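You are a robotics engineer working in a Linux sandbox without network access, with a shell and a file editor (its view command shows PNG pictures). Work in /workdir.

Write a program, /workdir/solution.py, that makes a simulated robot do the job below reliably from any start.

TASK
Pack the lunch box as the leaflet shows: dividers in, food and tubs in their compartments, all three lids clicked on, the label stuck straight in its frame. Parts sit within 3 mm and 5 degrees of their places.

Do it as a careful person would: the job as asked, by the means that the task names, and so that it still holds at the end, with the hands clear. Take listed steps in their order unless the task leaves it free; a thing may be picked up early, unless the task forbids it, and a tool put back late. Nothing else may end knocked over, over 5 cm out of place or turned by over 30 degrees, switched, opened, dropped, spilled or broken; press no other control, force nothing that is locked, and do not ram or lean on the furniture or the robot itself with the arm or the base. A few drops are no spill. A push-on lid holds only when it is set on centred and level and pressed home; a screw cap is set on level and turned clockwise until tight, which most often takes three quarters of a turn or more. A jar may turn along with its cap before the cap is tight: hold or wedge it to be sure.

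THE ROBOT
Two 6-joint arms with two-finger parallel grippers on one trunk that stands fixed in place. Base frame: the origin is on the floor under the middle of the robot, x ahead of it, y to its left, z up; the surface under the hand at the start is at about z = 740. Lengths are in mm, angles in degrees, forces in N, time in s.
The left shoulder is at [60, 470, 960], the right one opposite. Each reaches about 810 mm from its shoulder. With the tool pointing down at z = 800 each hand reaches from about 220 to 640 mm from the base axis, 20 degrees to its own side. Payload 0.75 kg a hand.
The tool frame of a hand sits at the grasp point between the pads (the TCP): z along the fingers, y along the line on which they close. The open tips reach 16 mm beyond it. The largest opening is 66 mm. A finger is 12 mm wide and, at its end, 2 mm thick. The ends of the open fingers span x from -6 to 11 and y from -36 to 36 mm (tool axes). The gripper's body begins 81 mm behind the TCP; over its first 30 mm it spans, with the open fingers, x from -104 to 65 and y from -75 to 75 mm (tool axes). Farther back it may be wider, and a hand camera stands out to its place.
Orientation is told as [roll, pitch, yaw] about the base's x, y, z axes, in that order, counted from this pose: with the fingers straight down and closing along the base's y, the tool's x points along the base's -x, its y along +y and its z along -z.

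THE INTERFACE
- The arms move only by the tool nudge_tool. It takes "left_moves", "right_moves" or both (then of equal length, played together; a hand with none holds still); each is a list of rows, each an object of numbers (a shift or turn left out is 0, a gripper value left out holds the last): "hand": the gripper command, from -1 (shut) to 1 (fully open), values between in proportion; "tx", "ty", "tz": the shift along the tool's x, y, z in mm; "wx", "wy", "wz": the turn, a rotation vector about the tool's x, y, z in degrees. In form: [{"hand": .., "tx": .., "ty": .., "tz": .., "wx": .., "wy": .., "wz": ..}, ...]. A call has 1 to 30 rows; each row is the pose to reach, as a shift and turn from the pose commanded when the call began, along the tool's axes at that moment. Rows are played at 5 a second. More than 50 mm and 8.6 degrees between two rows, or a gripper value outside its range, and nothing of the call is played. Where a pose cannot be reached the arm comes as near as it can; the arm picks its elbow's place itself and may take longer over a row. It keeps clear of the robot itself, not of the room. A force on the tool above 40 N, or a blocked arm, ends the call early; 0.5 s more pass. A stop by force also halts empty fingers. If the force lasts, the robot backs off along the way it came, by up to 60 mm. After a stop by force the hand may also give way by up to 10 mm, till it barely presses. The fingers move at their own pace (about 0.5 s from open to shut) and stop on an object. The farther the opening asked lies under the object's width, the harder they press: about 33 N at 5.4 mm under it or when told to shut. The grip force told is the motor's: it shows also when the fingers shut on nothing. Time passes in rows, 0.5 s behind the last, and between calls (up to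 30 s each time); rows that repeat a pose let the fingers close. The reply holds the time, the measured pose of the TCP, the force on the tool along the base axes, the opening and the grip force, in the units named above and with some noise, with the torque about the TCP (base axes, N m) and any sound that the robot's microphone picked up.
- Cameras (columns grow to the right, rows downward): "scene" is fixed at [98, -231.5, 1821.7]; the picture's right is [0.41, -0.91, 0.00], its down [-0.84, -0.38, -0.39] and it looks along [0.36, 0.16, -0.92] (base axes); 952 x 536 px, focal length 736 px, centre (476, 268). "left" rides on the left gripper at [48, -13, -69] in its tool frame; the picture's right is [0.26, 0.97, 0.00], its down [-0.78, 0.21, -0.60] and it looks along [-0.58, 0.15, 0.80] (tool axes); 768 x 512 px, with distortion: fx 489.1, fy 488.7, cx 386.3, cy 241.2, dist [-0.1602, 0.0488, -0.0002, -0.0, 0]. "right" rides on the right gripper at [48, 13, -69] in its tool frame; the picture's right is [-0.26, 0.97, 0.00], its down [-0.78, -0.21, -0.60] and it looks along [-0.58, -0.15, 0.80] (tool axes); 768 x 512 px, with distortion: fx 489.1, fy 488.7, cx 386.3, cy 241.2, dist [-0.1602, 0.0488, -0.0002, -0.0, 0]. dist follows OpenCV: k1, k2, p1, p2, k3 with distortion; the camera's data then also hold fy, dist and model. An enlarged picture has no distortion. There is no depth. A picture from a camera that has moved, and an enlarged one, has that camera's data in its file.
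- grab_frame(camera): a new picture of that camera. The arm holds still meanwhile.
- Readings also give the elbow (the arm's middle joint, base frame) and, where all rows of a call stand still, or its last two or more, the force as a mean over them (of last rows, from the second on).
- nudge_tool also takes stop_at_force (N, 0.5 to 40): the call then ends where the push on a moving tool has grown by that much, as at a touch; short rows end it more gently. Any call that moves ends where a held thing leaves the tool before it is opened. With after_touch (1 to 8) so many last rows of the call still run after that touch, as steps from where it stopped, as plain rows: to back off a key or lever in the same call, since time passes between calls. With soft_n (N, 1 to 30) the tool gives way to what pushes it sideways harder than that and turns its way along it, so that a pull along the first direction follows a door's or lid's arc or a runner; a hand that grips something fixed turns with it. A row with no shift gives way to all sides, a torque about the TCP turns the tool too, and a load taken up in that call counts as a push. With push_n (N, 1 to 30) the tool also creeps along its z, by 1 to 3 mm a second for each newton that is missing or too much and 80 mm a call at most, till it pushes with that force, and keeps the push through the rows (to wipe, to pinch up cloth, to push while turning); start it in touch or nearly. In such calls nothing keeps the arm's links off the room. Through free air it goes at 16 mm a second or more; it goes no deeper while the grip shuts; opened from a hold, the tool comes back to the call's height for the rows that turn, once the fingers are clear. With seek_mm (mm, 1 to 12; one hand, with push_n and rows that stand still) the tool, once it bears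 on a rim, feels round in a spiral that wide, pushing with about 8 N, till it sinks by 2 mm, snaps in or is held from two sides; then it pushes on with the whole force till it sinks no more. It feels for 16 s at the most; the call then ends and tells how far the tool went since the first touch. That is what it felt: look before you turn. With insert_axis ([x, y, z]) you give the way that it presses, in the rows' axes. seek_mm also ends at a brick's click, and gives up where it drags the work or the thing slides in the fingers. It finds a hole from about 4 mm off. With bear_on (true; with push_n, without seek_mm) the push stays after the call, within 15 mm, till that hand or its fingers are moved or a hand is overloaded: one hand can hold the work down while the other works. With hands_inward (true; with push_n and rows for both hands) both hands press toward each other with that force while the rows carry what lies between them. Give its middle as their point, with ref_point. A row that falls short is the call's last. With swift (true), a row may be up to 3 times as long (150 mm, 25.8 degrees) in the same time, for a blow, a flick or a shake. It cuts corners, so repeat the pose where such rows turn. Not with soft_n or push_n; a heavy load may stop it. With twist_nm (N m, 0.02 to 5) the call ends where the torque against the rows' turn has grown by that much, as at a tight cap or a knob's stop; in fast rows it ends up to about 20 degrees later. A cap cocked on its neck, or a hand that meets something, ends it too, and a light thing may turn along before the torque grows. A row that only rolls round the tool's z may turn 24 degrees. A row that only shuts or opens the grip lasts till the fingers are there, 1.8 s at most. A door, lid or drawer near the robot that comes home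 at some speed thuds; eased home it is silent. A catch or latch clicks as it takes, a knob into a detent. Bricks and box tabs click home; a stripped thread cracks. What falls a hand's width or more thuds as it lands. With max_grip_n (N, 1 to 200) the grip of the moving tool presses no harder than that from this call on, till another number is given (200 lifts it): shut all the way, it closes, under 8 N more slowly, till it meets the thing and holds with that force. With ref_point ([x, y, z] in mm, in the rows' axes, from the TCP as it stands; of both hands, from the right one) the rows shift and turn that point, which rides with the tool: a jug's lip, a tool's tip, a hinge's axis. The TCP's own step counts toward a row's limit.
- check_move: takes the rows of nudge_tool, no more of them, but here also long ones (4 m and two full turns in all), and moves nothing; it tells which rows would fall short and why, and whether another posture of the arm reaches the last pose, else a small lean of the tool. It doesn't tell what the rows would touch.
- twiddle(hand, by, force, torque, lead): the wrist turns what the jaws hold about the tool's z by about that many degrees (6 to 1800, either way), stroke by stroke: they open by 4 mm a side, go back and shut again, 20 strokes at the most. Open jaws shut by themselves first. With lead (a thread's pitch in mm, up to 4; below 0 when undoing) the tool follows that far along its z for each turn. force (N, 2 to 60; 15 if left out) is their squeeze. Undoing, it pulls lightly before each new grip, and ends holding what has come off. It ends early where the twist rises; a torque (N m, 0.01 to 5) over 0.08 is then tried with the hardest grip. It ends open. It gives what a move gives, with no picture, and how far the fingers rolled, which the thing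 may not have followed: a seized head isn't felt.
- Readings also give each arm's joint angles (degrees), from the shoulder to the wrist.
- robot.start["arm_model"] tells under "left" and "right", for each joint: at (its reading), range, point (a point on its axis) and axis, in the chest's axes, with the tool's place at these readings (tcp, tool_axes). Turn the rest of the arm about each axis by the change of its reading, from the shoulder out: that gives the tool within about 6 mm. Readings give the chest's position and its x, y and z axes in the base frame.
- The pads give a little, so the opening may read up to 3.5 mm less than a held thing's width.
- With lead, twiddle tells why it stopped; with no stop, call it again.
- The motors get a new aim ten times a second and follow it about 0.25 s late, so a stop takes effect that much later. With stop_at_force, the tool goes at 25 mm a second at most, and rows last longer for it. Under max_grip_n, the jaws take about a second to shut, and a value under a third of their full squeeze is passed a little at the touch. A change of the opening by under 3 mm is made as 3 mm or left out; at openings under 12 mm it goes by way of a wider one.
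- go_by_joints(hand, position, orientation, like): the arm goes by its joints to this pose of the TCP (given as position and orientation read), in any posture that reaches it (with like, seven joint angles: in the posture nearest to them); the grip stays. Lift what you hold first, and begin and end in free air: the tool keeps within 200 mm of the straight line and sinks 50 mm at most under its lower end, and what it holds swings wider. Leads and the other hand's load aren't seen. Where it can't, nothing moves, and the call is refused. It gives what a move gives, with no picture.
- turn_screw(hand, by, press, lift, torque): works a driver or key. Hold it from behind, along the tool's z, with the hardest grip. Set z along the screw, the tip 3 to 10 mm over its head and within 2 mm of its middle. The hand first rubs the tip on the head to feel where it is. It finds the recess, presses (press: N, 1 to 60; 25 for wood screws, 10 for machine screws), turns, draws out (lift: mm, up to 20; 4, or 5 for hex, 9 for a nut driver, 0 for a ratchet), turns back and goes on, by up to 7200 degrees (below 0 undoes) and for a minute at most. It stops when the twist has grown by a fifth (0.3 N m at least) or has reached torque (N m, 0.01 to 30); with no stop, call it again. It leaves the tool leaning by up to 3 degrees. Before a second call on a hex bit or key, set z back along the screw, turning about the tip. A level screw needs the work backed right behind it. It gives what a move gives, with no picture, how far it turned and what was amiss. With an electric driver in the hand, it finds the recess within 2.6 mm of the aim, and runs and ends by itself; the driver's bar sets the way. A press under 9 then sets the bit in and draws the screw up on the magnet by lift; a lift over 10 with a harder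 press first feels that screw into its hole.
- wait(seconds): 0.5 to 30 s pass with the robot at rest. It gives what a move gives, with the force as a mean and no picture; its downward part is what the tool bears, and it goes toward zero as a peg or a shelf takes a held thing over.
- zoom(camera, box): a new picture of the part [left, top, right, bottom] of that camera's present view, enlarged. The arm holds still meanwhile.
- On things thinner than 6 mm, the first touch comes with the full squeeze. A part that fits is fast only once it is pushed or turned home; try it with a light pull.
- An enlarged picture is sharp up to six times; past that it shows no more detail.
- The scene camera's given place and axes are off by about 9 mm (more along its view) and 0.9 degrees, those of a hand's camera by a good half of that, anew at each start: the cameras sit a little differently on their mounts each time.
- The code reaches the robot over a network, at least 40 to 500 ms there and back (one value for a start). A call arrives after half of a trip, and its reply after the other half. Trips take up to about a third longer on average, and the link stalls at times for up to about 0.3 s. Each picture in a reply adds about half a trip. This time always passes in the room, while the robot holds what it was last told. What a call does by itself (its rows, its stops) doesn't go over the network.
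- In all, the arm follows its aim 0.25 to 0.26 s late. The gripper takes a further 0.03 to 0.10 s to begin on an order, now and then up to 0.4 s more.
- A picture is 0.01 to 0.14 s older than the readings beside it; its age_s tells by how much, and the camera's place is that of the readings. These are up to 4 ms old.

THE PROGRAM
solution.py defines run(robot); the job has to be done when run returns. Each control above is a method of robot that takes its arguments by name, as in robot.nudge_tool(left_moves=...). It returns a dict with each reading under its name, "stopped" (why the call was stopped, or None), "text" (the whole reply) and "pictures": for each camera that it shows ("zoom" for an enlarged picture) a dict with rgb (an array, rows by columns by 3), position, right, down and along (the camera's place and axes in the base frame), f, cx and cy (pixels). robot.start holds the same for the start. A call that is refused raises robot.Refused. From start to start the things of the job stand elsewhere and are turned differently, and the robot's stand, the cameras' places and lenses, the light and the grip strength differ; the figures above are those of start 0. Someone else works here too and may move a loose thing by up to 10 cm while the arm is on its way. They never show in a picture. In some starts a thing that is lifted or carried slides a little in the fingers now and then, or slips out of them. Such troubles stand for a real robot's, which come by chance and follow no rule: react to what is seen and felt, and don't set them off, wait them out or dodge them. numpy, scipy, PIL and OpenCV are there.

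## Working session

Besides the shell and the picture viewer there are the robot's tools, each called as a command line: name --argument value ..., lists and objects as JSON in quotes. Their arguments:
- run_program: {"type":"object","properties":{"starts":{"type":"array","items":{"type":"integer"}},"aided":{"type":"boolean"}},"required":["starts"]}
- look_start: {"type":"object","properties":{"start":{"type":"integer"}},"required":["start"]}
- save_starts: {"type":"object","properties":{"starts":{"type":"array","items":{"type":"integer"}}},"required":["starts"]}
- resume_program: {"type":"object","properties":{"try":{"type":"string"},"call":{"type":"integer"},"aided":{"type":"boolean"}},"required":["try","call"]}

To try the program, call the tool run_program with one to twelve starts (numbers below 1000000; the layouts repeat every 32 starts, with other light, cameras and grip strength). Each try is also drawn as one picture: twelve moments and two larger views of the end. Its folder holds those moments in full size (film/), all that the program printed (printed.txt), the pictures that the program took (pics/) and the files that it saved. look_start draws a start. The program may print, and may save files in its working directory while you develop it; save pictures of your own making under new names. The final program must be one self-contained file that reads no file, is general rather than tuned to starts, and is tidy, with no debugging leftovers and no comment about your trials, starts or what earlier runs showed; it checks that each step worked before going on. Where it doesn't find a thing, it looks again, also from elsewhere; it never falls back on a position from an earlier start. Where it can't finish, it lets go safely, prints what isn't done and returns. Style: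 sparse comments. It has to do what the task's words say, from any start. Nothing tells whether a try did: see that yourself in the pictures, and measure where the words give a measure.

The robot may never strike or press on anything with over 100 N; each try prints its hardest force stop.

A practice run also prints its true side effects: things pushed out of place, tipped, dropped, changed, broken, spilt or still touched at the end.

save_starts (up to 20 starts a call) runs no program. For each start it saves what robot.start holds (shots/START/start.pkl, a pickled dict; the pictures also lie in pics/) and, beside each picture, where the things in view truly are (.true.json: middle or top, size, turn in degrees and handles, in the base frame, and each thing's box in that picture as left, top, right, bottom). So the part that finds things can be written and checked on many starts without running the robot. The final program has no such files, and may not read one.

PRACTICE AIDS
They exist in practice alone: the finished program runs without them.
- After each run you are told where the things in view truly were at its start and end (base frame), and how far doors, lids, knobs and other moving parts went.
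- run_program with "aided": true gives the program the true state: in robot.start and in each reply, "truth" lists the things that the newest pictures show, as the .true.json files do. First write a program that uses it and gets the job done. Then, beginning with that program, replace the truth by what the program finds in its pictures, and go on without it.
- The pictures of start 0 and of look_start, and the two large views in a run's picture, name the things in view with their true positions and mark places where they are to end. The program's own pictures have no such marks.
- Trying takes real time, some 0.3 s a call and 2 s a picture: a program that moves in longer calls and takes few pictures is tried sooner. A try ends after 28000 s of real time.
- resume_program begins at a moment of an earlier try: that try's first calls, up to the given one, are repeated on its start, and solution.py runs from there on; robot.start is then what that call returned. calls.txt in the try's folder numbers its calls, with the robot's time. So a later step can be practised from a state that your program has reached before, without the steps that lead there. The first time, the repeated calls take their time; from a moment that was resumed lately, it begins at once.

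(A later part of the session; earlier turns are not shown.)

```bash
cd /workdir && cat src/40_things.py; cat t_rim.py; cat dev/lib.py
```

```text
# ---------------------------------------------------------------- things

FLOOR = 4.0
TRAY = np.array([144.0, 84.5, 12.0])
HANDLES = (-78, 78)
LYING = np.array([6.0, 6.0, 0.01, 0.01, 0.01, 8.0])


def block(xs, ys, zs):
    return np.array(list(itertools.product(xs, ys, zs)), float)


def turned(*rings):
    return np.vstack([circle(radius, z, 48)[0] for radius, z in rings])


def lump(a, b, height, power, upright):
    """A superellipsoid."""
    ring = circle(1, 0, 48)[0]
    ring = ring / (np.abs(ring) ** power).sum(1, keepdims=True) ** (1 / power) * [a, b, 0]
    return np.vstack([ring * (1 - abs(t) ** upright) ** (1 / upright) + UP * (1 + t) * height / 2
                      for t in np.sin(np.linspace(-1.45, 1.45, 13))])


def silhouette(hull, eye, step):
    """The outline of a convex body, seen from a place."""
    middle = hull.mean(0)
    rays = unit(hull - eye)
    sight = unit(rays.mean(0))
    side = unit(np.cross(sight, [0.3, 0.9, 0.1]))
    flat = rays @ np.array([side, np.cross(sight, side)]).T * (norm(middle - eye) / np.maximum(rays @ sight, 0.1))[:, None]
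    order = cv2.convexHull(np.float32(flat), returnPoints=False).ravel()
    order = np.r_[order, order[0]]
    way = np.r_[0, np.cumsum(np.linalg.norm(np.diff(flat[order], axis=0), axis=1))]
    marks = np.arange(step / 2, way[-1], step)
    points = np.column_stack([np.interp(marks, way, hull[order, k]) for k in range(3)])
    along = unit(np.diff(hull[order], axis=0))[np.searchsorted(way, marks) - 1]
    outward = unit(np.cross(along, points - eye))
    outward *= np.sign(((points - middle) * outward).sum(1))[:, None]
    return np.stack([points, outward, np.cross(unit(points - eye), outward)])


class Kind:
    """A convex shape that stands on its origin and is gripped across its y.

    colour: red against the table's brightness, green over red and blue over red, then how far each of these and its
    mottling may stray. channels: the mix of colours in which it is brighter than its ground, by at least contrast.
    marks: edges to use in place of its silhouette. rough: how far its true outline strays, in mm. sharp: the share of
    its outline that has to lie on edges. hold: the height of the grip. width: the opening that the fingers read on it.
    """

    def __init__(self, name, hull, colour=None, channels=(0, 0, -1), contrast=0.2, marks=None, rough=1.0,
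                 sharp=None, round=False, squeeze=200.0, hold=14.0, width=2.0):
        self.name, self.hull, self.colour, self.channels, self.contrast = name, hull, colour, channels, contrast
        self.marks, self.rough, self.round, self.squeeze, self.hold = marks, rough, round, squeeze, hold
        self.half, self.height = np.ptp(hull[:, :2], axis=0) / 2, hull[:, 2].max()
        self.corner = 0.0 if len(hull) == 8 else self.half[1] * (1.0 if round else 0.6)
        self.level = self.height / 2 if marks is None else marks[0, 0, 2]
        self.boxed, self.width, self.sharp = self, width, sharp or 0.3 + 0.3 / rough ** 2

    def outline(self, pose, eye):
        """In the thing's own axes."""
        if self.marks is not None:
            return self.marks
        return silhouette(self.hull, pose.inv()(eye), 1.0 + self.half[0] / 60)

    def image(self, rgb, brightness):
        return rgb @ np.float32(self.channels) / np.float32(brightness * self.contrast)

    def traced(self, view, pose):
        """The pose nearby at which the outline lies on the picture's edges, or None."""
        pose, fitting, visible = fit_pose(self, pose, [view], reach=2.5)
        dbg("      traced", self.name, pose.p, "%.1f fit %.2f vis %.2f like %.2f" % (pose.yaw, fitting, visible, self.likeness(view, pose)), truth_of("", pose.p))
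        needed = 0.8 if self is BIG_LID and pose.p[2] < TABLE + 10 else self.sharp
        return pose if fitting > needed and visible > 0.2 else None

    def likeness(self, view, pose):
        """How well the colour at a pose suits this kind, from 0 to 1."""
        ring = circle(1, 0, 16)[0] * np.r_[self.half, 0]
        points = pose(np.vstack([ring * part for part in (0.5, 0.6, 0.7)]) + UP * 0.85 * self.height)
        uv = view.project(points[view.shows(points)])
        if self.colour is None or len(uv) < 8:
            return float(self.colour is None)
        colours = np.array([view.sample(view.rgb[..., k], uv) for k in range(3)]) + 3
        r, g, b = np.median(colours, 1)
        mottle = np.divide(*np.percentile(colours.sum(0), (85, 15)))
        miss = np.log(np.array([r / view.brightness, g / r, b / r, mottle]) / (*self.colour[0], 1)) / self.colour[1]
        return float(np.exp(-0.5 * miss @ miss))


class Divider(Kind):
    """Known by its bright top face and its ends."""

    def __init__(self, name, length):
        a = length / 2
        super().__init__(name, block((-a, a), (-1.5, 1.5), (0, 40)), ((0.75, 0.36, 0.23), (0.6, 0.35, 0.6, 9)), (1, -1, 0),
                         0.1, rectangle(a, 1.5, 40, 0.7, 2.5), hold=28)

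    def outline(self, pose, eye):
        sides = silhouette(self.hull, pose.inv()(eye), 1.5)
        return joined([self.marks, sides[:, (np.abs(sides[0, :, 0]) > self.half[0] - 0.01) & (sides[0, :, 2] > 5)]])

    def slid(self, view, pose, reach):
        """Its long edges fit anywhere along it. Returns the shift at which its ends fit too, how well, and the gain."""
        fits = [fit_pose(self, pose * Pose([x, 0, 0]), [view], [2, 1.5, 0.01, 0.01, 0.01, 0.7], 2.5)
                for x in sorted(range(-reach, reach + 1, 4), key=abs)]
        best, fitting, _ = max(fits, key=lambda fit: fit[1] - 0.002 * norm(fit[0].p - pose.p))
        return Pose([pose.inv()(best.p)[0], 0, 0]), fitting, fitting - fits[0][1]

    def traced(self, view, pose):
        pose = super().traced(view, pose)
        return pose and super().traced(view, pose * self.slid(view, pose, 24)[0])


class Crumbed(Kind):
    """Known by how vivid it is, which its shadow doesn't change."""

    def image(self, rgb, brightness):
        return vividness(rgb, 2, brightness) / 0.25

    def foot(self, view, pose):
        """Where a round one's foot points if it has tumbled, else None. The foot alone is free of crumbs."""
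        middle, scale = pose(UP * self.height / 2), view.pixels_per_mm(pose.p)
        body = np.float32(cv2.erode(np.uint8(self.image(view.rgb, view.brightness) > 1.6) * ~view.hidden, np.ones((5, 5))))

        def blurred(image, mm):
            return cv2.GaussianBlur(image * body, (0, 0), mm * scale) / (cv2.GaussianBlur(body, (0, 0), mm * scale) + 1e-3)

        level = np.log(view.rgb[..., :2].sum(2) + 20)
        grain = blurred(np.abs(blurred(level, 0.25) - blurred(level, 0.6)), 1.2)
        ways = unit(np.array([heading(137.5 * k) * np.sqrt(1 - z * z) + UP * z for k, z in enumerate(np.linspace(-1, 1, 1500))]))
        facing = ways @ unit(view.pose.p - middle)
        uv = view.project(middle + self.half[0] * ways)
        shown = (facing > 0.1) & (view.sample(body, uv, 0) > 0.99)
        if shown.sum() < 150:
            return None
        grain = view.sample(grain, uv[shown])
        smooth = np.clip(2 - 5 * grain / np.percentile(grain, 90), -1, 1) * facing[shown] ** 0.5
        scores = (ways @ ways[shown].T > 0.55) @ smooth / shown.sum()
        dbg("      foot", ways[scores.argmax()], "%.3f" % scores.max(), shown.sum())
        return ways[scores.argmax()] if scores.max() > 0.008 else None


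class Glazed(Kind):
    """Known from above by its upper half, since the lower one mirrors the ground."""

    def outline(self, pose, eye):
        eye = pose.inv()(eye)
        return silhouette(self.hull[self.hull[:, 2] > 0.51 * self.height * (unit(eye)[2] > 0.82)], eye, 1.5)


class ClearLid(Kind):
    """Its edges are bright or dark by what they mirror, so only their direction counts."""

    def outline(self, pose, eye):
        return joined([self.marks, silhouette(self.hull * 0.965, pose.inv()(eye), 1.5)])

    def traced(self, view, pose):
        down, across = np.gradient(cv2.GaussianBlur(self.image(view.rgb, view.brightness), (0, 0), 1.5))
        lines = np.dstack([down ** 2 - across ** 2, -2 * down * across]) / (down ** 2 + across ** 2 + 0.015)[..., None]
        lines = cv2.GaussianBlur(lines, (0, 0), 1.2) * ~view.hidden[..., None]
        points, _, along = placed(pose, self.outline(pose, view.pose.p))
        u, v = unit(view.project(points + along) - view.project(points)).T
        steps = np.arange(-12, 12.1, 0.75)
        shifts = block(steps, steps, range(-3, 4))
        met = cv2.remap(lines, np.float32(view.project(points + shifts[:, None])), None, cv2.INTER_LINEAR)
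        scores = (met * np.column_stack([u * u - v * v, 2 * u * v])).sum(2).mean(1)
        shift = shifts[scores.argmax()]
        dbg("      traced", shift, "%.2f of %.2f" % (scores.max(), view.shows(points + shift).mean()))
        return pose.shifted(shift * [1, 1, 0]) if scores.max() > 0.48 * max(0.4, view.shows(points + shift).mean()) else None


class Lidded(Kind):
    """A clear lid over the box, known by being cooler in colour than all round it."""

    def __init__(self, name, hull, hold):
        super().__init__(name, hull, rough=1.3, round=True, squeeze=12.0, hold=hold, width=55.2)
        self.level = self.height - 5.5

    def outline(self, pose, eye):
        return silhouette(self.hull[self.hull[:, 2] >= self.height - 11] * [0.96, 0.96, 1], pose.inv()(eye), 1.5)

    def image(self, rgb, brightness):
        return -vividness(rgb, 2, brightness) / 0.05


class Band(Kind):
    """The label's red band, without its lettering."""

    def image(self, rgb, brightness):
        return cv2.morphologyEx(vividness(rgb, 1, brightness), cv2.MORPH_CLOSE, np.ones((9, 9))).clip(0.15) / 0.25


def vividness(rgb, channel, brightness):
    return (rgb[..., 0] - rgb[..., channel]) / (rgb[..., 0] + rgb[..., channel] + np.float32(0.1 * brightness))


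LONG = Divider("long divider", 239)
SHORT = Divider("short divider", 170)
CROQUETTE = Crumbed("croquette", lump(34, 26.2, 28.5, 2.5, 2.8) + [0.6, -1.1, 0], ((1.25, 0.56, 0.2), (0.4, 0.25, 0.6, 2)),
                    rough=3, squeeze=4.0, width=43.2)
RIB = Glazed("rib", lump(31.1, 19.4, 29, 4.7, 3.9) + [0.2, 0.2, 0], ((0.52, 0.5, 0.46), (0.5, 0.4, 0.5, 3)),
             rough=2, squeeze=4.0, width=36.0)
BITE = Crumbed("chicken bite", lump(17.9, 17.9, 27, 2, 2.7), ((0.9, 0.48, 0.22), (0.4, 0.25, 0.6, 2)),
               rough=3, round=True, squeeze=4.0, width=31.8)
ROLL = Kind("rice roll", turned((18.5, 0), (18.5, 22)), ((1.5, 1, 1), (0.3, 0.1, 0.12, 1.5)), (0, 0, 1),
            marks=circle(17.7, 22, 80), round=True, squeeze=4.0, hold=15, width=32.5)
RADISH = Kind("radish tub", turned((22, 0), (25, 30)), ((1.48, 1.01, 0.84), (0.3, 0.1, 0.22, 0.5)), (0, 1, -1), 0.08,
              circle(24.8, 30, 100), sharp=0.5, round=True, squeeze=8.0, hold=22, width=47.5)
SAUCE = Kind("sauce tub", RADISH.hull, ((0.64, 0.36, 0.28), (0.5, 0.35, 0.5, 1)), (1, -0.5, -0.5), 0.1,
             RADISH.marks, round=True, squeeze=8.0, hold=22, width=47.5)
TUB_LID = ClearLid("tub lid", turned((29, 0), (29, 11)), ((1.03, 1, 1), (0.25, 0.06, 0.08, 0.2)), (0.33, 0.34, 0.33), 0.03,
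                   circle(25.7, 10.5, 100), rough=1.3, round=True, squeeze=12.0, hold=7, width=55.2)
TUB_LID.boxed = Lidded("tub lid", TUB_LID.hull, TUB_LID.hold)
CAPPED_TUB = Lidded("closed tub", turned((22, 0), (29, 24), (29, 35)), 31)
BIG_LID = Kind("big lid", block((-127, 127), (-92.5, 92.5), (0, 12)), None, (0, 0.3, 0.7), 0.12, frame_marks(32.3, 42.3, 12),
               hold=22.5, width=13.1)
LABEL = Kind("label", block((-25, 25), (-35, 35), (0, 0.2)), ((1.65, 1, 1), (0.35, 0.12, 0.15, 9)), (1, 0, 0),
             marks=rectangle(25, 35, 0, 1.5, 1.5), sharp=0.8)
BAND = Band("band", block((-25, 25), (-8.55, 8.55), (0, 0.2)), marks=rectangle(25, 8.55, 0, 1, 1))
CLOSED_BOX = Kind("box", block((-127, 127), (-92.5, 92.5), (0, 53.5)), None, BIG_LID.channels, BIG_LID.contrast,
                  frame_marks(32.3, 42.3, 53.5))
LUNCH_BOX = Kind("box", block((-123, 123), (-88.5, 88.5), (0, 50)), None, (0.33, 0.34, 0.33), 0.12, RIM_LINE)


class Thing:
    """Its place is in the box's axes; so is its seat, once it lies in the box."""

    def __init__(self, kind, x=0.0, y=0.0, z=FLOOR, yaw=0.0):
        self.kind, self.place = kind, standing(x, y, z, yaw)
        self.box = self.seat = self.last = self.foot = None
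        self.tries = self.placings = self.dips = self.falls = self.limit = 0

    @property
    def pose(self):
        return self.box.pose * self.seat if self.box else self.seat

    @property
    def slotted(self):
        return bool(self.box) and isinstance(self.kind, Divider)

    @property
    def look(self):
        return self.kind.boxed if self.box else self.kind

    def put(self, pose, box=None):
        self.box, self.seat = box, box.pose.inv() * pose if box else pose

    def lose(self, where=None):
        self.last = self.pose if where is None else Pose(where, (self.pose or self.last).R)
        self.put(None)

    def shown(self, view):
        """The share of its outline that a view shows."""
        return view.shows(self.pose(self.look.outline(self.pose, view.pose.p)[0])).mean()

    def miss(self):
        """How far it lies from its place, in mm and in degrees."""
        if not self.box:
            return np.inf, np.inf
        shift, turn = norm((self.seat.p - self.place.p)[:2]), abs(wrap(self.seat.yaw - self.place.yaw, 180))
        if self.foot is not None:
            return shift, 90
        return (0, 0) if self.slotted and shift < 2.8 and turn < 1 else (shift, turn * (not self.kind.round))


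def search(view, kind, centre, half, floor, yaw=0.0, turn=90.0, expected=False):
    """Likely poses of a thing that stands within a rectangle of the table, each with a score of at most 1.

    Where the thing is expected, its colour counts for less and nearness to the middle for a little.
    """
    step, found, eye = 1.5, [], view.pose.p
    half = np.broadcast_to(half, 2)
    counts = np.ceil(half / 90).astype(int)
    tile = half / counts
    reach = int(norm(kind.half) / step) + 16
    yaws = [0] if kind.round else yaw + np.linspace(-turn, turn, 2 * int(turn * kind.half.max() / kind.rough / 130) + 3)
    image = kind.image(view.rgb, view.brightness)
    # Squaring a direction makes it the same as its opposite.
    power = 2 if isinstance(kind, ClearLid) else 1
    for index in itertools.product(*map(range, counts)):
        middle = np.r_[centre[:2] - half + (2 * np.array(index) + 1) * tile, floor + kind.level]
        top, seen, grid = view.flat(image, middle[:2], tile + reach * step, middle[2], step)
        seen = np.float32(cv2.erode(seen.view(np.uint8), np.ones((3, 3))))
        if not seen.any():
            continue
        blur = max(0.8, 0.6 * kind.rough)
        slope = np.dstack(np.gradient(cv2.GaussianBlur(top, (0, 0), blur))) @ np.complex64([1, 1j])
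        slope = (slope / (np.abs(slope) + 0.2 / blur)) ** power * seen
        best, best_yaw = np.zeros(top.shape), np.zeros(top.shape)
        for angle in yaws:
            pose = standing(*middle[:2], floor, angle)
            outline = placed(pose, kind.outline(pose, eye))
            # At this coarse step a thin bright line looks wider than it is.
            outline[0] += 0.6 * outline[1]
            points, beside, ahead = (eye + (p - eye) * (middle[2] - eye[2]) / (p[:, 2:] - eye[2])
                                     for p in (outline[0], outline[0] + outline[1], outline[0] + outline[2]))
            outward = np.cross(unit(ahead - points), UP)
            inward = (outward @ [1, 1j, 0] * np.sign(((points - beside) * outward).sum(1))) ** power
            ends = np.abs(outline[1] @ pose.R[:, 0]) > 0.5
            weight = (1 + ends * len(ends) / max(1, ends.sum()) * isinstance(kind, Divider))
            kernel = np.zeros((3, 2 * reach + 1, 2 * reach + 1), np.float32)
            cells = tuple(np.clip(np.round((points - middle)[:, :2] / step).astype(int) + reach, 0, 2 * reach).T)
            for layer, values in zip(kernel, (inward.real, inward.imag, 1)):
                np.add.at(layer, cells, values * weight / weight.sum())
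            score = cv2.filter2D(slope.real.copy(), -1, kernel[0]) + cv2.filter2D(slope.imag.copy(), -1, kernel[1])
            score /= np.sqrt(np.maximum(cv2.filter2D(seen, -1, kernel[2]), 0.2))
            best_yaw[score > best] = angle
            best = np.maximum(best, score)
        best -= 0.05 * expected * (((grid - middle)[..., :2] / tile) ** 2).sum(-1)
        peaks = (best == cv2.dilate(best, np.ones((7, 7)))) & (best > 0.15)
        for i, j in np.argwhere(peaks[reach:-reach, reach:-reach]) + reach:
            pose = standing(*grid[i, j, :2], floor, best_yaw[i, j])
            found.append((best[i, j] * max(0.35 * expected, kind.likeness(view, pose)) ** 0.5, pose))
    return sorted(found, key=lambda entry: -entry[0])


def fit_pose(kind, pose, views, sigma=LYING, reach=5.0, pivot=None):
    """Lays a thing's outline on the pictures; sigma is in the axes of the pivot, or else the thing's own.

    Returns the pose, the share of the outline in sight that lies on an edge, and the share in sight.
    """
    pivot = pivot or pose
    rest = pivot.inv() * pose

    def moved(x):
        return pivot * Pose(x[:3], rot(x[3:6])) * rest

    def grown(outline, x):
        return placed(moved(x), np.stack([outline[0] + x[6] * outline[1], outline[1], outline[2]]))

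    scale = max(view.pixels_per_mm(pose.p) for view in views)
    images = [cv2.GaussianBlur(kind.image(view.rgb, view.brightness), (0, 0), max(0.5, 0.2 * kind.rough * scale))
              for view in views]
    sigma = np.r_[sigma[:3], np.multiply(sigma[3:], 0.001 if kind.round else 1), 0.1 * kind.rough]
    x, least = np.zeros(7), 0.3 / max(1.0, 0.25 * kind.rough * scale)
    for mm in (reach, max(reach / 2, kind.rough), kind.rough, kind.rough):
        outlines = [kind.outline(moved(x), view.pose.p) for view in views]
        parts = [(view, image, least, lambda y, outline=outline: grown(outline, y))
                 for view, image, outline in zip(views, images, outlines)]
        x, _, hits, in_sight = fit_edges(parts, sigma, [max(2.0, round(mm * scale))], x, max(0.6, 0.6 * (kind.rough - 1) * scale))
    dbg('      fit', kind.name, x, hits, in_sight) if globals().get('VERBOSE') else 0
    return moved(x), hits / max(in_sight, 10), in_sight / sum(outline.shape[1] for outline in outlines)
exec(open('/workdir/dev/lib.py').read())
def lines(eye,slope):
    sight=eye-RIM_LINE[0]; inner=np.arange(RIM_LINE.shape[1])>=RIM_LINE.shape[1]//2
    return RIM_LINE[:,~(inner&((sight*RIM_LINE[1]).sum(1)<-slope*sight[:,2]))]
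for n,ks in (('069_start115',(4,)),('069_start203',(5,90)),('069_start102',(4,81,87,103)),('069_start296',(5,87,109)),('060_start103',None),('060_start105',None)):
    V=views(n); L=load(n)
    if ks is None: ks=[k for k in V if 'zoom' in V[k].name][:1]+[k for k in V if 'zoom' in V[k].name][30:33:2]
    for k in ks:
        v=V[k]; b=[t for t in v.truth if 'cream' in t['name']]
        if not b: continue
        b=b[0]; box=standing(*b['centre'][:2],TABLE,b['yaw']); out=[]
        for slope,rest in ((9,0.15),(0.4,0.15),(0.4,0.3),(0.4,0.5),(0.4,1.0)):
            close=v.ridges(5,box.p,rest); rim=placed(box,lines(box.inv()(v.pose.p),slope))
            close.pose=best_shifts(close,close.grey,rim,48,3.0)[0]
            pose,_,hits,ins=fit_camera(close,close.grey,rim,0.01,(12,6,3,2,2),[9,9,16,0.5,0.5,0.7])
            uv=close.project(box([0,0,50]),pose); 
            close.pose=pose; LUNCH_BOX.marks=lines(box.inv()(v.pose.p),slope)
            P,fit,vis=fit_pose(LUNCH_BOX,box.shifted([1,1,0]),[close],reach=2.5)
            out.append('%d/%d %.2f %s'%(hits,ins,fit,np.round(v.on_level(uv,790)[:2]-box.p[:2],1)))
        print(n[9:],k,' | '.join(out))
import sys, glob, pickle, os, json
sys.path.insert(0,'/workdir/dev')
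exec(''.join(open(f).read() for f in sorted(glob.glob('/workdir/src/*.py'))), globals())
from sheet import sheet, save
np.set_printoptions(precision=2, suppress=True, linewidth=200)
def start(s): return pickle.load(open(f'/workdir/shots/{s}/start.pkl','rb'))
def truth(s):
    seen={}
    for c in ('scene','left','right'):
        for t in json.load(open(f'/workdir/shots/{s}/pics/000_{c}.true.json'))['things']: seen[(t['name'],tuple(t['centre']))]=t
    return list(seen.values())
def rundir(n):
    return sorted(glob.glob(f'/workdir/runs/{int(n):03d}_*'))[0] if str(n).isdigit() else sorted(glob.glob(f'/workdir/runs/{n}*'))[0]
def load(n):
    d=rundir(n); f=open(d+'/log.pkl','rb'); L=[]
    while True:
        try: L.append(pickle.load(f))
        except EOFError: break
    files=sorted(glob.glob(d+'/pics/*.png'),key=lambda s:int(os.path.basename(s).split('_')[0])); by={}
    for x in files: by.setdefault(x.split('_')[-1][:-4],[]).append(x)
    for name,kw,r in L:
        for c,p in r['pictures'].items(): p['file']=by[c].pop(0)
    return L
def rgb(p):
    p=dict(p); p['rgb']=cv2.imread(p['file'])[...,::-1].copy(); return p
class Done(BaseException): pass
class Replay:
    class Refused(Exception): pass
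    def __init__(s,n):
        s.L=load(n); s.n=0; s.start=s.get(0)
    def get(s,i):
        r=dict(s.L[i][2]); r['pictures']={c:rgb(p) for c,p in r['pictures'].items()}; return r
    def __getattr__(s,name):
        def call(**kw):
            s.n+=1
            if s.n>=len(s.L) or s.L[s.n][0]!=name: raise Done(f'diverged at {s.n} {name}')
            return s.get(s.n)
        return call
class Still:
    def __init__(s,st): s.start=st
def draw(view,P,col=(0,255,0),im=None,r=1):
    im=np.clip(view.rgb,0,255).astype(np.uint8) if im is None else im
    for u in view.project(np.reshape(P,(-1,3))):
        if np.abs(u).max()<5000: cv2.circle(im,tuple(np.round(u*16).astype(int).tolist()),int(16*r),col,-1,cv2.LINE_AA,4)
    return im

def true_scene(s):
    st=start(s); p=st['pictures']['scene']; v=View(p,told_pose(p))
    ts=[t for t in json.load(open(f'/workdir/shots/{s}/pics/000_scene.true.json'))['things'] if 'box' in t and max(t['size'])<75]
    X=np.array([t['centre'] for t in ts]); uv=np.array([[(t['box'][0]+t['box'][2])/2,(t['box'][1]+t['box'][3])/2] for t in ts])
    x=solve(lambda y:(v.project(X,v.pose.nudged(y))-uv).ravel()/0.6,np.zeros(6),[9,9,12,1,1,1],scale=2.0,rounds=8)[0]
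    return v.pose.nudged(x)

def dbg(*a): print(*a)
def checkpoint(s): pass
def truth_of(*a): return ''
def pic(n,call):
    f=glob.glob(rundir(n)+'/pics/%03d_*.png'%call)[0]; p=json.load(open(f[:-3]+'json')) if os.path.exists(f[:-3]+'json') else {}
    return f
def views(n):
    L=load(n); f=open(rundir(n)+'/views.pkl','rb'); out={}; src=open(rundir(n)+'/solution.py').read()
    first=int(src.split('\n_CALL=')[1].split()[0]) if '\n_CALL=' in src else 0
    class Lazy(dict):
        def __getitem__(s,k):
            c,p,R,h,w=dict.__getitem__(s,k); r=L[c-first][2]; v=View(rgb(list(r['pictures'].values())[0]),Pose(p,R),w)
            v.hidden=np.unpackbits(h)[:v.hidden.size].reshape(v.hidden.shape).astype(bool); v.truth=r.get('truth'); v.name=list(r['pictures'])[0]+str(L[c-first][1].get('camera')); return v
    out=Lazy()
    while True:
        try: e=pickle.load(f); out[e[0]]=e
        except EOFError: return out
def state(n,call,robot=None):
    class U(pickle.Unpickler):
        def persistent_load(s,i): return robot if i in('robot','reply') else globals()[i[2:]] if i[0]=='g' else np.zeros(eval(i[2:]),np.uint8)
    return U(open(rundir(n)+'/cp_%d.pkl'%call,'rb')).load()
def overlay(v,items=(),dim=True):
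    im=np.clip(v.rgb,0,255).astype(np.uint8)
    if dim: im[cv2.morphologyEx(v.hidden.view(np.uint8),cv2.MORPH_GRADIENT,np.ones((2,2)))>0]=(0,120,255)
    for k,P in items: draw(v,P(k.outline(P,v.pose.p)[0]),im=im,r=0.8)
    return im
def edgeview(v,k,P,mm=3,crop=None,scale=1):
    """outline (green) and found edges (red)"""
    sc=v.pixels_per_mm(P.p); img=cv2.GaussianBlur(k.image(v.rgb,v.brightness),(0,0),max(0.5,0.2*k.rough*sc))
    o=placed(P,k.outline(P,v.pose.p)); ok,uv,nrm,vis=v.edges(img,o,max(2,round(mm*sc)),0.3/max(1,0.25*k.rough*sc))
    pu=v.project(o[0]); lo=np.maximum(pu.min(0)-20,0).astype(int); hi=np.minimum(pu.max(0)+20,v.size).astype(int)
    im=overlay(v)[lo[1]:hi[1],lo[0]:hi[0]]; scale=crop/max(im.shape[:2]) if crop else scale
    im=cv2.resize(im,None,fx=scale,fy=scale,interpolation=cv2.INTER_CUBIC)
    for pts,col in ((pu,(0,255,0)),(uv[ok],(0,0,255))):
        for u in pts: cv2.circle(im,tuple(np.round(((u-lo+0.5)*scale-0.5)*16).astype(int).tolist()),20,col,-1,cv2.LINE_AA,4)
    return im
def before(n,call):
    cps=sorted(int(f.split('_')[-1][:-4]) for f in glob.glob(rundir(n)+'/cp_*.pkl')); return max(c for c in cps if c<=call)
```

```bash
cd /workdir && cat src/50_plan.py; sed -n 1,250p src/70_job.py
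```

```text
# ---------------------------------------------------------------- room and grasps

PAD = np.array([3.0, 0.0, 11.0])
HAND_BODY = [((-32, 28), (-75, 75), (-105, -81)), ((-45, 40), (-45, 45), (-215, -105)), ((38, 62), (-25, 25), (-84, -60)),
             ((-104, -45), (-24, 24), (-135, -97))]


def finger(gap, side, depths):
    return np.vstack([block(np.linspace(-1.45 - 0.35 * t, 8.47 + 0.2 * t, 4),
                            side * (gap / 2 + np.array([0.094 * t, 1.5 + 0.44 * min(t, 58)])), [16 - t]) for t in depths])


@functools.lru_cache(64)
def hand_points(gap):
    """Points on the hand's surface, in tool axes."""
    depths = np.r_[0:48:1.5, 48:98:7]
    body = [block(*(np.linspace(a, b, int((b - a) / 25) + 2) for a, b in part)) for part in HAND_BODY]
    return np.vstack([finger(gap, 1, depths), finger(gap, -1, depths)] + body)


def arm_parts(arm, q):
    """The arm as convex bodies."""
    tool, q = arm.forward(q), q + arm.offset
    elbow = arm.shoulder + arm.upper * (rz(arm.sense * q[0]) @ ry(q[1] + arm.crook))[:, 2]
    cube = block(*[(-38, 38)] * 3)
    return ([tool(finger(arm.width, side, np.arange(0, 98, 4))) for side in (1, -1)]
            + [tool(np.vstack([block((-15, 0, 21), side * (arm.width / 2 + np.array([0.08 * (16 - z), 16, 31])), [z])
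                               for z in (-30, -55, -81)])) for side in (1, -1)]
            + [tool(block(*part)) for part in HAND_BODY]
            + [np.vstack([elbow + cube, end + cube]) for end in (arm.shoulder, tool([0, 0, -arm.hand]))])


class Solid:
    """A block that stands on the origin of its pose; corner rounds its upright edges and bevel its level ones."""

    def __init__(self, pose, a, b, height, corner=0.0, bevel=0.0):
        self.pose, self.half = pose * Pose([0, 0, height / 2]), np.array([a, b, height / 2])
        self.corner, self.bevel = corner, bevel

    def distance(self, points):
        d = np.abs((points - self.pose.p) @ self.pose.R) - self.half + [self.corner, self.corner, self.bevel]
        out = np.maximum(d, 0)
        flat = np.hypot(out[..., 0], out[..., 1]) + np.minimum(d[..., :2].max(-1), 0) - self.corner + self.bevel
        return np.hypot(np.maximum(flat, 0), out[..., 2]) + np.minimum(np.maximum(flat, d[..., 2]), 0) - self.bevel

    def corners(self):
        return self.pose(block(*[(-h, h) for h in self.half]))


PLATFORM = Solid(standing(-124, 0, 0), 300, 650, 862)


def solid_of(kind, pose):
    return Solid(pose, *kind.half, kind.height, kind.corner, 11.0 * (kind.rough > 1.5))


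def walls(pose, a, b, height, thickness):
    return ([Solid(pose * Pose([s * (a - thickness / 2), 0, 0]), thickness / 2, b, height) for s in (1, -1)]
            + [Solid(pose * Pose([0, s * (b - thickness / 2), 0]), a, thickness / 2, height) for s in (1, -1)])


def clearance(poses, points, solids, most=30.0):
    """For each pose, how near its points come to any of the solids."""
    cloud = np.array([pose(points) for pose in poses])
    least = np.full(len(poses), most)
    for solid in solids:
        extent = np.abs(solid.pose.R) @ solid.half + most
        low = cloud[..., 2].min(0) < solid.pose.p[2] + extent[2]
        if low.any():
            near = (np.abs(cloud[:, low, :2] - solid.pose.p[:2]) < extent[:2]).all(-1).any(1)
            least[near] = np.minimum(least[near], solid.distance(cloud[near][:, low]).min(1))
    return least


@functools.lru_cache(None)
def grasps(kind):
    """Tool poses in the thing's axes, each as (cost, on taking it, once it hangs in the fingers)."""
    spots, rolls, pitches = [(0, 0, 0, 0), (1.5, 0, 3, 0), (4, 0, 5.5, 0)], [0], range(-40, 41, 10)
    upright = kind in (LONG, SHORT)
    if kind in (TUB_LID, CAPPED_TUB, RADISH, SAUCE):
        spots, pitches = spots[:1 if kind.rough > 1 else 3], [*pitches, -35, 35, -45, 45]
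    elif upright:
        spots = [(abs(x) / 25, x, 0, 0) for x in ((0, -40, 40) if kind is LONG else (-24, 24))]
        rolls, pitches = [0, -4, 4, -8, 8, -13, 13, -18, 18, -24, 24, -30, 30], range(-30, 31, 10)
    elif kind is BIG_LID:
        spots, pitches = [(0, x, 0, 90) for x in HANDLES], range(-30, 31, 10)
    elif kind.rough > 1.5:
        rolls, pitches = [0, -12, 12, -20, 20, -23, 23] if kind.round else [0, -6, 6], [*pitches, -5, 5]
    options = []
    for (cost, x, z, yaw), pitch, roll in itertools.product(spots, pitches, rolls):
        if abs(roll) * z > 100:
            continue
        rise = abs(roll) / (5 if upright else 9) + min(abs(pitch) / 14, 2.1) * (kind is TUB_LID)
        taking = standing(x, 0, kind.hold + z + rise, yaw) * Pose(R=rx(roll) @ ry(pitch) @ DOWNWARD) * Pose(-PAD)
        hanging = standing(x, 0, kind.hold) * Pose(R=ry(pitch) @ DOWNWARD) * Pose(-PAD) if upright else taking
        cost += (pitch / 15) ** 2 + abs(pitch) / 20 + abs(roll) * (1 if upright else (1 + z) / 8)
        options.append((cost, taking, hanging))
    return sorted(options, key=lambda entry: entry[0])


def turns(kind, pose):
    return [pose * Pose(R=rz(angle)) for angle in range(0, 360, 15 if kind.round else 180)]


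def reach_cost(arm, tool, rise):
    """What speaks against a posture, and its joint angles; None where the tool can't be there and rise from it."""
    span = max(norm(tool.up(z)([0, 0, -arm.hand]) - arm.shoulder) for z in (0, rise))
    spare = arm.upper + arm.fore - span
    q = arm.joints(tool, None, 4, np.array([8, 1, 8, 8, 8, 8])) if 4 < spare < 385 else None
    if q is None or q[4] < 10:
        return None
    stretch = max(0, 14 - spare) ** 2 / 8 + max(0, 30 - spare) ** 2 / 120 + max(0, 70 - spare) / 25
    return stretch + max(0, 16 - q[4]) / 4 + (q[5] / 140) ** 4 + (q[3] / 60) ** 2, q


def stances(arm, poses, grasp, points, solids, soft):
    """The poses of a thing at which this grasp is possible, as (cost, pose, joint angles)."""
    options = [(pose, reach_cost(arm, pose * grasp, TABLE + 65 - pose.p[2])) for pose in poses]
    options = [(pose, *found) for pose, found in options if found]
    if not options:
        return []
    tools = [pose * grasp for pose, _, _ in options]
    room, far = clearance(tools, points, solids, 8.0), clearance(tools, points, soft, 15.0)
    return [(cost + 0.5 * max(0, 5 - r) ** 2 + (15 - f) / 10, pose, q)
            for (pose, cost, q), r, f in zip(options, room, far) if r > -0.7]


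class Plan:
    """One arm takes a thing and sets it down at the pose end. The tool's poses are in the thing's axes."""

    def __init__(self, cost, arm, taking, hanging, end, gap):
        self.cost, self.arm, self.taking, self.hanging, self.end, self.gap = cost, arm, taking, hanging, end, gap


def grip_width(kind):
    """The opening at which the fingers touch a thing."""
    return 14.0 if kind is BIG_LID else min(2 * kind.half[1], kind.width + 3.5 - (kind.rough > 1.5))


def best_plan(arms, kind, start, end, solids, soft, margins=(7, 4.5), dislike=None):
    """The cheapest way to bring a thing from start to end; margins are the fingers' play on each side as they take it."""
    best, narrow = None, hand_points(min(OPENING, grip_width(kind) + 2))
    near = norm(start.p - end.p) < 15
    for (cost, taking, hanging), arm in itertools.product(grasps(kind), arms):
        if best and cost > best.cost:
            break
        ends = [entry for entry in stances(arm, turns(kind, end), hanging, narrow, solids, soft)
                if not best or cost + entry[0] < best.cost]
        lean = 180 - hanging.tilt
        for extra, margin in enumerate(margins if ends else ()):
            gap = min(OPENING, grip_width(kind) + 2 * margin)
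            low = max(0, 3.2 - taking(hand_points(gap))[:, 2].min())
            starts = stances(arm, turns(kind, start), taking, np.vstack([hand_points(gap), narrow]), solids, soft)
            for (a, first, p), (b, last, q) in itertools.product(starts, ends):
                total = cost + 1.5 * extra + 2 * low ** 2 + a + b + abs(p[5] - q[5]) / 120 * (1 + lean / 8)
                total += (dislike(arm, q) if dislike else 0) + 4 * (near and abs(p[5] - q[5]) > 12)
                if not best or total < best.cost:
                    turn = start.inv() * first
                    total += 3 * (kind in (CROQUETTE, RIB) and abs(wrap(last.yaw - turn.yaw - end.yaw)) > 90)
                    if not best or total < best.cost:
                        best = Plan(total, arm, turn * taking, turn * hanging, last * turn.inv(), gap)
            if starts and not low and min(entry[0] for entry in starts) < 1.5:
                break
    return best


def rolling_plan(arms, kind, start, foot, solids, soft):
    """Rolls a round thing on its spot until its foot points down, or as far that way as a hand can."""
    best, gap = None, grip_width(kind) + 16
    points = np.vstack([hand_points(gap), hand_points(grip_width(kind))])
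    starts = [standing(*start.p, bearing(foot) + turn) for turn in (0, -15, 15)]

    def options(arm, flip, poses, sense, height):
        for pitch in (0, 15, 25, 33, 40, 46, 52):
            grasp = Pose(UP * height, ry(sense * pitch) @ rz(flip) @ DOWNWARD) * Pose(-PAD)
            if grasp(points[points[:, 2] < -30])[:, 2].min() > 16:
                yield from ((*entry, grasp) for entry in stances(arm, poses, grasp, points, solids, soft))

    def lean(way):
        return np.degrees(np.arccos(np.clip(-way[2], -1, 1)))

    for arm, flip in itertools.product(arms, (0, 180)):
        for (a, first, p, taking), (b, last, q, hanging) in itertools.product(
                options(arm, flip, starts, -1, kind.hold), options(arm, flip, turns(kind, start), 1, kind.half[0])):
            rest = lean((last * hanging).R @ (first * taking).R.T @ foot)
            cost = a + b + np.abs(p - q).max() / 60 + rest / 2
            if rest < max(28, lean(foot) - 60) and (not best or cost < best.cost):
                turn = start.inv() * first
                best = Plan(cost, arm, turn * taking, turn * hanging, last * turn.inv(), gap)
    return best


# ---------------------------------------------------------------- pick and place

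SKIRT = 8.5
SMALL = (CROQUETTE, RIB, BITE, ROLL, RADISH, SAUCE, TUB_LID, CAPPED_TUB)
SLIDING = np.array([3.0, 0.7, 2.0, 0.5, 3.0, 2.0])


def holds(arm, kind):
    return arm.gap == 0 and arm.width > max(0.5, kind.width - 8)


class Packer(Cell):
    def lookout(self, arm, tool, thing, gap):
        """A pose close above a grasp from which the hand's camera sees the thing."""
        points, solids = hand_points(gap), self.solids()
        for height in range(80 if thing.kind is BIG_LID else int(thing.kind.height - thing.kind.hold) + 22, 130, 6):
            for pose in (tool * Pose([14, 0, height / tool.R[2, 2]]), tool * Pose([0, 0, height / tool.R[2, 2]])):
                if clearance([pose], points, solids)[0] > 11 and arm.joints(pose, None, 2, 2) is not None:
                    return pose
        return tool.up(CARRY - TABLE)

    def spot(self, arm, thing):
        """Corrects a loose thing's pose by the hand's camera; for a thing in the box, the arm's."""
        kind, before = thing.kind, thing.pose
        if thing.box and kind is not BIG_LID:
            self.trimmed_glance(arm)
            return
        view = self.glance(arm)
        if isinstance(kind, Divider):
            pose, fitting, visible = fit_pose(kind, thing.pose, [view], LYING * [0, 1, 1, 1, 1, 0.3] + 0.01, 6.0)
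            seen = fitting > 0.6 and visible > 0.06
            thing.put(pose, thing.box)
        elif kind is TUB_LID:
            seen = kind.traced(view, before)
            thing.put(seen or before)
        else:
            seen = self.resight(view, thing, 9, 0)
        if not seen:
            thing.put(before)
            # A small thing that the scene camera has twice put in the same place is there.
            if kind is BIG_LID or not (thing.last and norm(thing.last.p - before.p) < 3):
                thing.lose()
                raise Mishap("the %s isn't where it was" % kind.name)
        dbg("   spot", before.to(thing.pose)[[0, 1, 5]])

    def hide_others(self, view, thing):
        for solid in walls(self.box.pose, *BOX, 3):
            if (view.pose.p - solid.pose.p) @ unit((solid.pose.p - self.box.pose.p) * [1, 1, 0]) > 0:
                view.hide(solid.corners(), 2)
        for other in self.things:
            if other.box and other is not thing and other.seat.p[2] + other.kind.height > thing.seat.p[2] + 10:
                view.hide(other.pose(other.kind.hull), 1.2 * view.pixels_per_mm(other.pose.p))

    def take(self, thing, plan):
        """Returns the thing's pose in tool axes."""
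        arm, kind = plan.arm, thing.kind
        wide = max(plan.gap, 36 * (kind in (LONG, SHORT)))
        self.travel(arm, self.lookout(arm, thing.pose * plan.taking, thing, wide), gap=wide)
        self.spot(arm, thing)
        if wide > plan.gap:
            arm.set_gap(plan.gap)
        tool = thing.pose * plan.taking
        height = max(kind.height - kind.hold + 12, min(arm.pose.p[2] - tool.p[2], 45))
        above = tool * Pose([0, 0, height / tool.R[2, 2]])
        above = above if arm.joints(above, arm.q, 2, 2) is not None else tool.up(height)
        arm.go(above, speed=70)
        if plan.gap - grip_width(kind) < 12:
            arm.settle(above, 1.0, PAD, 2.5, 1.5)
        self.lower(arm, tool, 14 if thing.box else 45, 4.5 if kind in SMALL or thing.box else 7.5)
        # Rounded food that is gripped too high is squeezed out of the fingers.
        aim, tall = tool.up(-0.8 * (kind.rough > 1.5)), kind.height > 35
        arm.rest(aim, 1.0 if thing.box else 2.2 if tall else 1.5, PAD, 2.5 if tall else 1.5, 1.2, 3)
        width = arm.set_gap(0, kind.squeeze, slack=False)
        dbg("   grip", tool.to(arm.pose), "width %.1f force %.1f" % (width, arm.reply[arm.side + "_finger_force"]))
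        if abs(width - kind.width) > 4.5 or width < 0.8 or arm.pose(PAD)[2] - aim(PAD)[2] > 4.5:
            arm.set_gap(plan.gap)
            raise Mishap("the fingers missed the %s" % kind.name)
        held, ideal = arm.pose.inv() * thing.pose, plan.hanging.inv()
        ideal.p[[0, 2]] += (held(plan.taking(PAD)) - ideal(plan.taking(PAD)))[[0, 2]]
        roll = np.degrees(np.arcsin(plan.taking.R[1, 2]))
        if kind in (LONG, SHORT) and abs(roll) > 12:
            # Leaning fingers swing a divider's foot out and the rack with it, so that is drawn back.
            arm.go(arm.pose.shifted(thing.pose.R[:, 1] * (np.sign(roll) * 9 - roll)), speed=30, free=False)
        return ideal

    def lower(self, arm, goal, step, lag=4.5, speed=45):
        """Goes down in steps, so that whatever is in the way is only touched lightly."""
        way = arm.pose.p - goal.p
        way = way if norm(way[:2]) > 3.5 else UP * way[2]
        count = max(1, int(np.ceil((way[2] - 2) / step)))
        for left in range(count - 1, -1, -1):
            stage = goal.shifted(way * left / count)
            done = arm.go(stage, speed=speed)
            dbg("      lower", stage.to(arm.pose), arm.force)
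            if not done or arm.pose.p[2] - stage.p[2] > lag:
                # This lag says nothing about where the command lies.
                arm.command = arm.sent if done else arm.command
                raise Mishap("the %s hand met something on its way down" % arm.side)

    def withdraw(self, arm):
        """Draws the open fingers back along their own length."""
        back = arm.pose * Pose([0, 0, -26])
        if arm.pose.p[2] < CARRY + 10 and arm.pose.R[2, 2] > -0.995 and arm.joints(back, arm.q, 2, 2) is not None:
            arm.go(back, speed=50)

    def in_hand(self, arm, thing, held, views):
        if thing.kind in (LONG, SHORT):
            held = self.pivoted(arm, thing.kind, held, views[1])
            shift, fitting, gain = thing.kind.slid(views[0], arm.pose * held, 16)
            dbg("   slid %.1f fit %.2f gain %.2f" % (shift.p[0], fitting, gain))
            return held * shift if fitting > 0.9 and gain > 0.035 and norm(shift.p) > 3 else held
        sigma = SLIDING / thing.kind.rough ** np.array([0, 1, 0.5, 1, 1, 2])
        pose, fitting, visible = fit_pose(thing.kind.boxed, arm.pose * held, views, sigma, 7.0, arm.pose * Pose(PAD))
        dbg("   in hand", held.to(arm.pose.inv() * pose), "fit %.2f vis %.2f" % (fitting, visible), pose.p, "%.1f %.1f" % (pose.yaw, pose.tilt), truth_of("", pose.p))
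        return arm.pose.inv() * pose if fitting > 0.35 and visible > 0.15 else held

    def pivoted(self, arm, kind, held, view):
        """Seen nearly edge-on, a divider shows no more than how far it has turned between the pads."""
        def turned_by(angle):
            return Pose(PAD, ry(angle)) * Pose(-PAD) * held

        def angle_of(pose):
            return held.to(arm.pose.inv() * pose)[4]

        fits = [fit_pose(kind, arm.pose * turned_by(angle), [view], [1.5, 0.5, 1.5, 0.3, 8, 0.15], 3.0, arm.pose * Pose(PAD))
                for angle in (0, -7, 7, -14, 14, -20, 20)]
        pose, fitting, visible = max(fits, key=lambda fit: fit[1] * fit[2] - 0.0003 * abs(angle_of(fit[0])))
        angle = angle_of(pose)
        dbg("   pivoted %.1f fit %.2f vis %.2f" % (angle, fitting, visible), truth_of("", pose.p), Pose().to((arm.pose * turned_by(angle)).inv() * pose))
        return turned_by(angle) if fitting > 0.5 and visible > 0.04 and abs(angle) > 2.5 else held

    def tool_for(self, kind, goal, held, plan):
        """The tool's pose that brings the held thing to its goal; round and soft things aren't set level anew."""
        tool = goal * held.inv()
        if kind.round or kind.rough > 1:
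            R = (goal * plan.hanging).R
            R = R if kind.round else rz(goal.yaw - Pose(R=R @ held.R).yaw) @ R
            middle = UP * kind.height / 2
            # Let go from leaning fingers, a thing slides a little down the lower one.
            tool = Pose(goal(middle) - R @ held(middle) - 2.4 * R[2, 1] * R[:, 1] * [1, 1, 0], R)
        return tool

    def carry(self, thing, plan, held, seat):
        """Brings a gripped thing above its seat in the box or, with no seat, its spot on the table. Returns goal and held."""
        arm, kind = plan.arm, thing.kind
        goal = self.box.pose * seat if seat else plan.end
        tool = self.tool_for(kind, goal, held, plan)
        change = arm.pose.to(tool)
        if seat and norm(change[:3]) < 15 and norm(change[3:]) < 14 and kind not in (LONG, SHORT, TUB_LID, BIG_LID):
            arm.go(arm.pose.up(3), tool.up(3), speed=20)
            return goal, held
        # Long things hang far down once they turn in the fingers.
        level, look = (CARRY + 30, CARRY + 22) if kind in (LONG, SHORT, BIG_LID) else (CARRY + 10, CARRY)
        while look > CARRY and arm.joints(tool.up(look - goal.p[2]), None, 6, 2) is None:
            look -= 2
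        above = tool.up(look - goal.p[2] if seat else 25)
        self.travel(arm, above, thing, held, level=level)
        if not holds(arm, kind):
            raise Mishap("the %s slipped out" % kind.name)
        if not seat:
            return goal, held
        views = [self.box_view()]
        # Under the big lid the rim shows too poorly for more than a check.
        if not self.resight_box(views[0], 12, 4, 0.55 if kind is BIG_LID else 0.78):
            self.track_box()
        if norm((self.box.pose * seat).p - goal.p) > 12:
            raise Mishap("the box has moved")
        if norm(arm.pose.p - above.p) > 40:
            self.travel(arm, above, thing, held, level=level)
            views = [self.box_view()]
        if kind is BIG_LID:
            views.append(self.glance(arm))
        elif kind in (LONG, SHORT):
            views.append(self.trimmed_glance(arm, (arm.pose * held)(kind.hull)))
        else:
            views = [self.trimmed_glance(arm, (arm.pose * held)(kind.hull))]
            for other in self.things:
                if other.box and kind.marks is None:
                    views[0].hide(other.pose(other.kind.hull))
        return self.box.pose * seat, self.in_hand(arm, thing, held, views)

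    def set_down(self, thing, plan, goal, held, boxed):
        arm, kind = plan.arm, thing.kind
        tool = self.tool_for(kind, goal, held, plan)
        middle = held(UP * kind.height / 2)
        if kind is BIG_LID and boxed:
            self.hook_on(arm, goal, held)
            arm.set_gap(24)
            return thing.put(goal, self.box)
        if kind in (LONG, SHORT):
            seat = self.box.pose.inv() * goal
            self.slot_in(arm, thing, seat, held)
            goal = self.box.pose * seat
            arm.relax()
        elif boxed and kind is TUB_LID:
            arm.go(tool.up(9), speed=50)
            arm.settle(tool.up(9), 0.5, middle, 1.2, 1.0)
        elif boxed and arm.pose.p[2] > tool.p[2] + 15:
            entry = tool.up(TABLE + BOX[2] + 3 - goal.p[2])
            arm.go(entry, speed=50)
            arm.settle(entry, 1.2, middle, 2.0, 1.2)
        if kind not in (LONG, SHORT):
            self.lower(arm, tool.up(1.5), 16 if boxed else 30)
            arm.rest(tool.up(1.5), 0.7 if boxed else 2.5, middle, 1.2, 1.2, 6)
        dbg("   release", tool.to(arm.pose), arm.force)
        if not holds(arm, kind):
            raise Mishap("the %s slipped out" % kind.name)
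        gap = self.room_to_open(arm, thing, goal.p[2] if kind is not TUB_LID else TABLE)
        if arm.set_gap(gap, slack=False) < gap - 1.5:
            # Fingers that are wedged between the walls would drag the box along.
            arm.set_gap(arm.width)
        self.withdraw(arm)
        thing.put(goal, self.box if boxed else None)

    def slot_in(self, arm, thing, seat, held):
        """Dips one end of a divider between its guides, sets it against that wall, and then lets the other end in."""
        half, home = thing.kind.half[0], FLOOR - BOX[2]

        def tool(end, shift, first, second):
            slope = np.degrees(np.arcsin((second - first) / (2 * half)))
            return self.box.pose * seat * Pose([end * shift, 0, (first + second) / 2 - home], ry(end * slope)) * held.inv()

        def spare(end):
            q = arm.joints(tool(end, 5, -10, 9), arm.q, 0.5, 0.0)
            return -np.inf if q is None else min(np.abs(q - arm.limits.T).min(), abs(q[4]))

        def centre(which, first, second):
            arm.settle(tool(end, 0.3, first, second), 1.4, held([which * half, 0, 0]), 2.5, 0.7, 1)
            dbg("      centre", end, tool(end, 0.3, first, second).to(arm.pose), arm.force)

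        def push(shift, first, second):
            """Returns whether the box gave way. It turns as it does, so the aim follows it."""
            nonlocal held
            tip, before = np.array([end * half, 0, 8]), self.box.pose * seat
            arm.go(tool(end, shift, first, second), speed=20, free=False)
            dbg("      slot", end, tool(end, shift, first, second).to(arm.pose), arm.force)
            seen = self.resight_box(self.box_view(), 12, 4)
            held = held * Pose([tip[0] - ((self.box.pose * seat).inv() * arm.pose * held)(tip)[0], 0, 0])
            dbg("      drag", seen, (before.inv() * self.box.pose * seat)(tip) - tip, "%.2f" % (before.inv() * self.box.pose * seat).yaw)
            return not seen or end * ((before.inv() * self.box.pose * seat)(tip) - tip)[0] > 0.9

        # Each try drags the box a little, so the ends take turns where the arm allows.
        end = max((1, -1), key=spare)
        end, thing.dips = -end if thing.dips % 2 and spare(-end) > 8 else end, thing.dips + 1
        arm.go(tool(end, -5, 7, 26), speed=50)
        arm.settle(tool(end, -5, 7, 26), 1.2, held([end * half, 0, 0]), 2.0, 0.5, 6)
        arm.go(tool(end, -5, -3, 16), speed=20, free=False)
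        if not any(push(shift, -8, 10) for shift in (3.5, 3, 3, 3, 3)):
```

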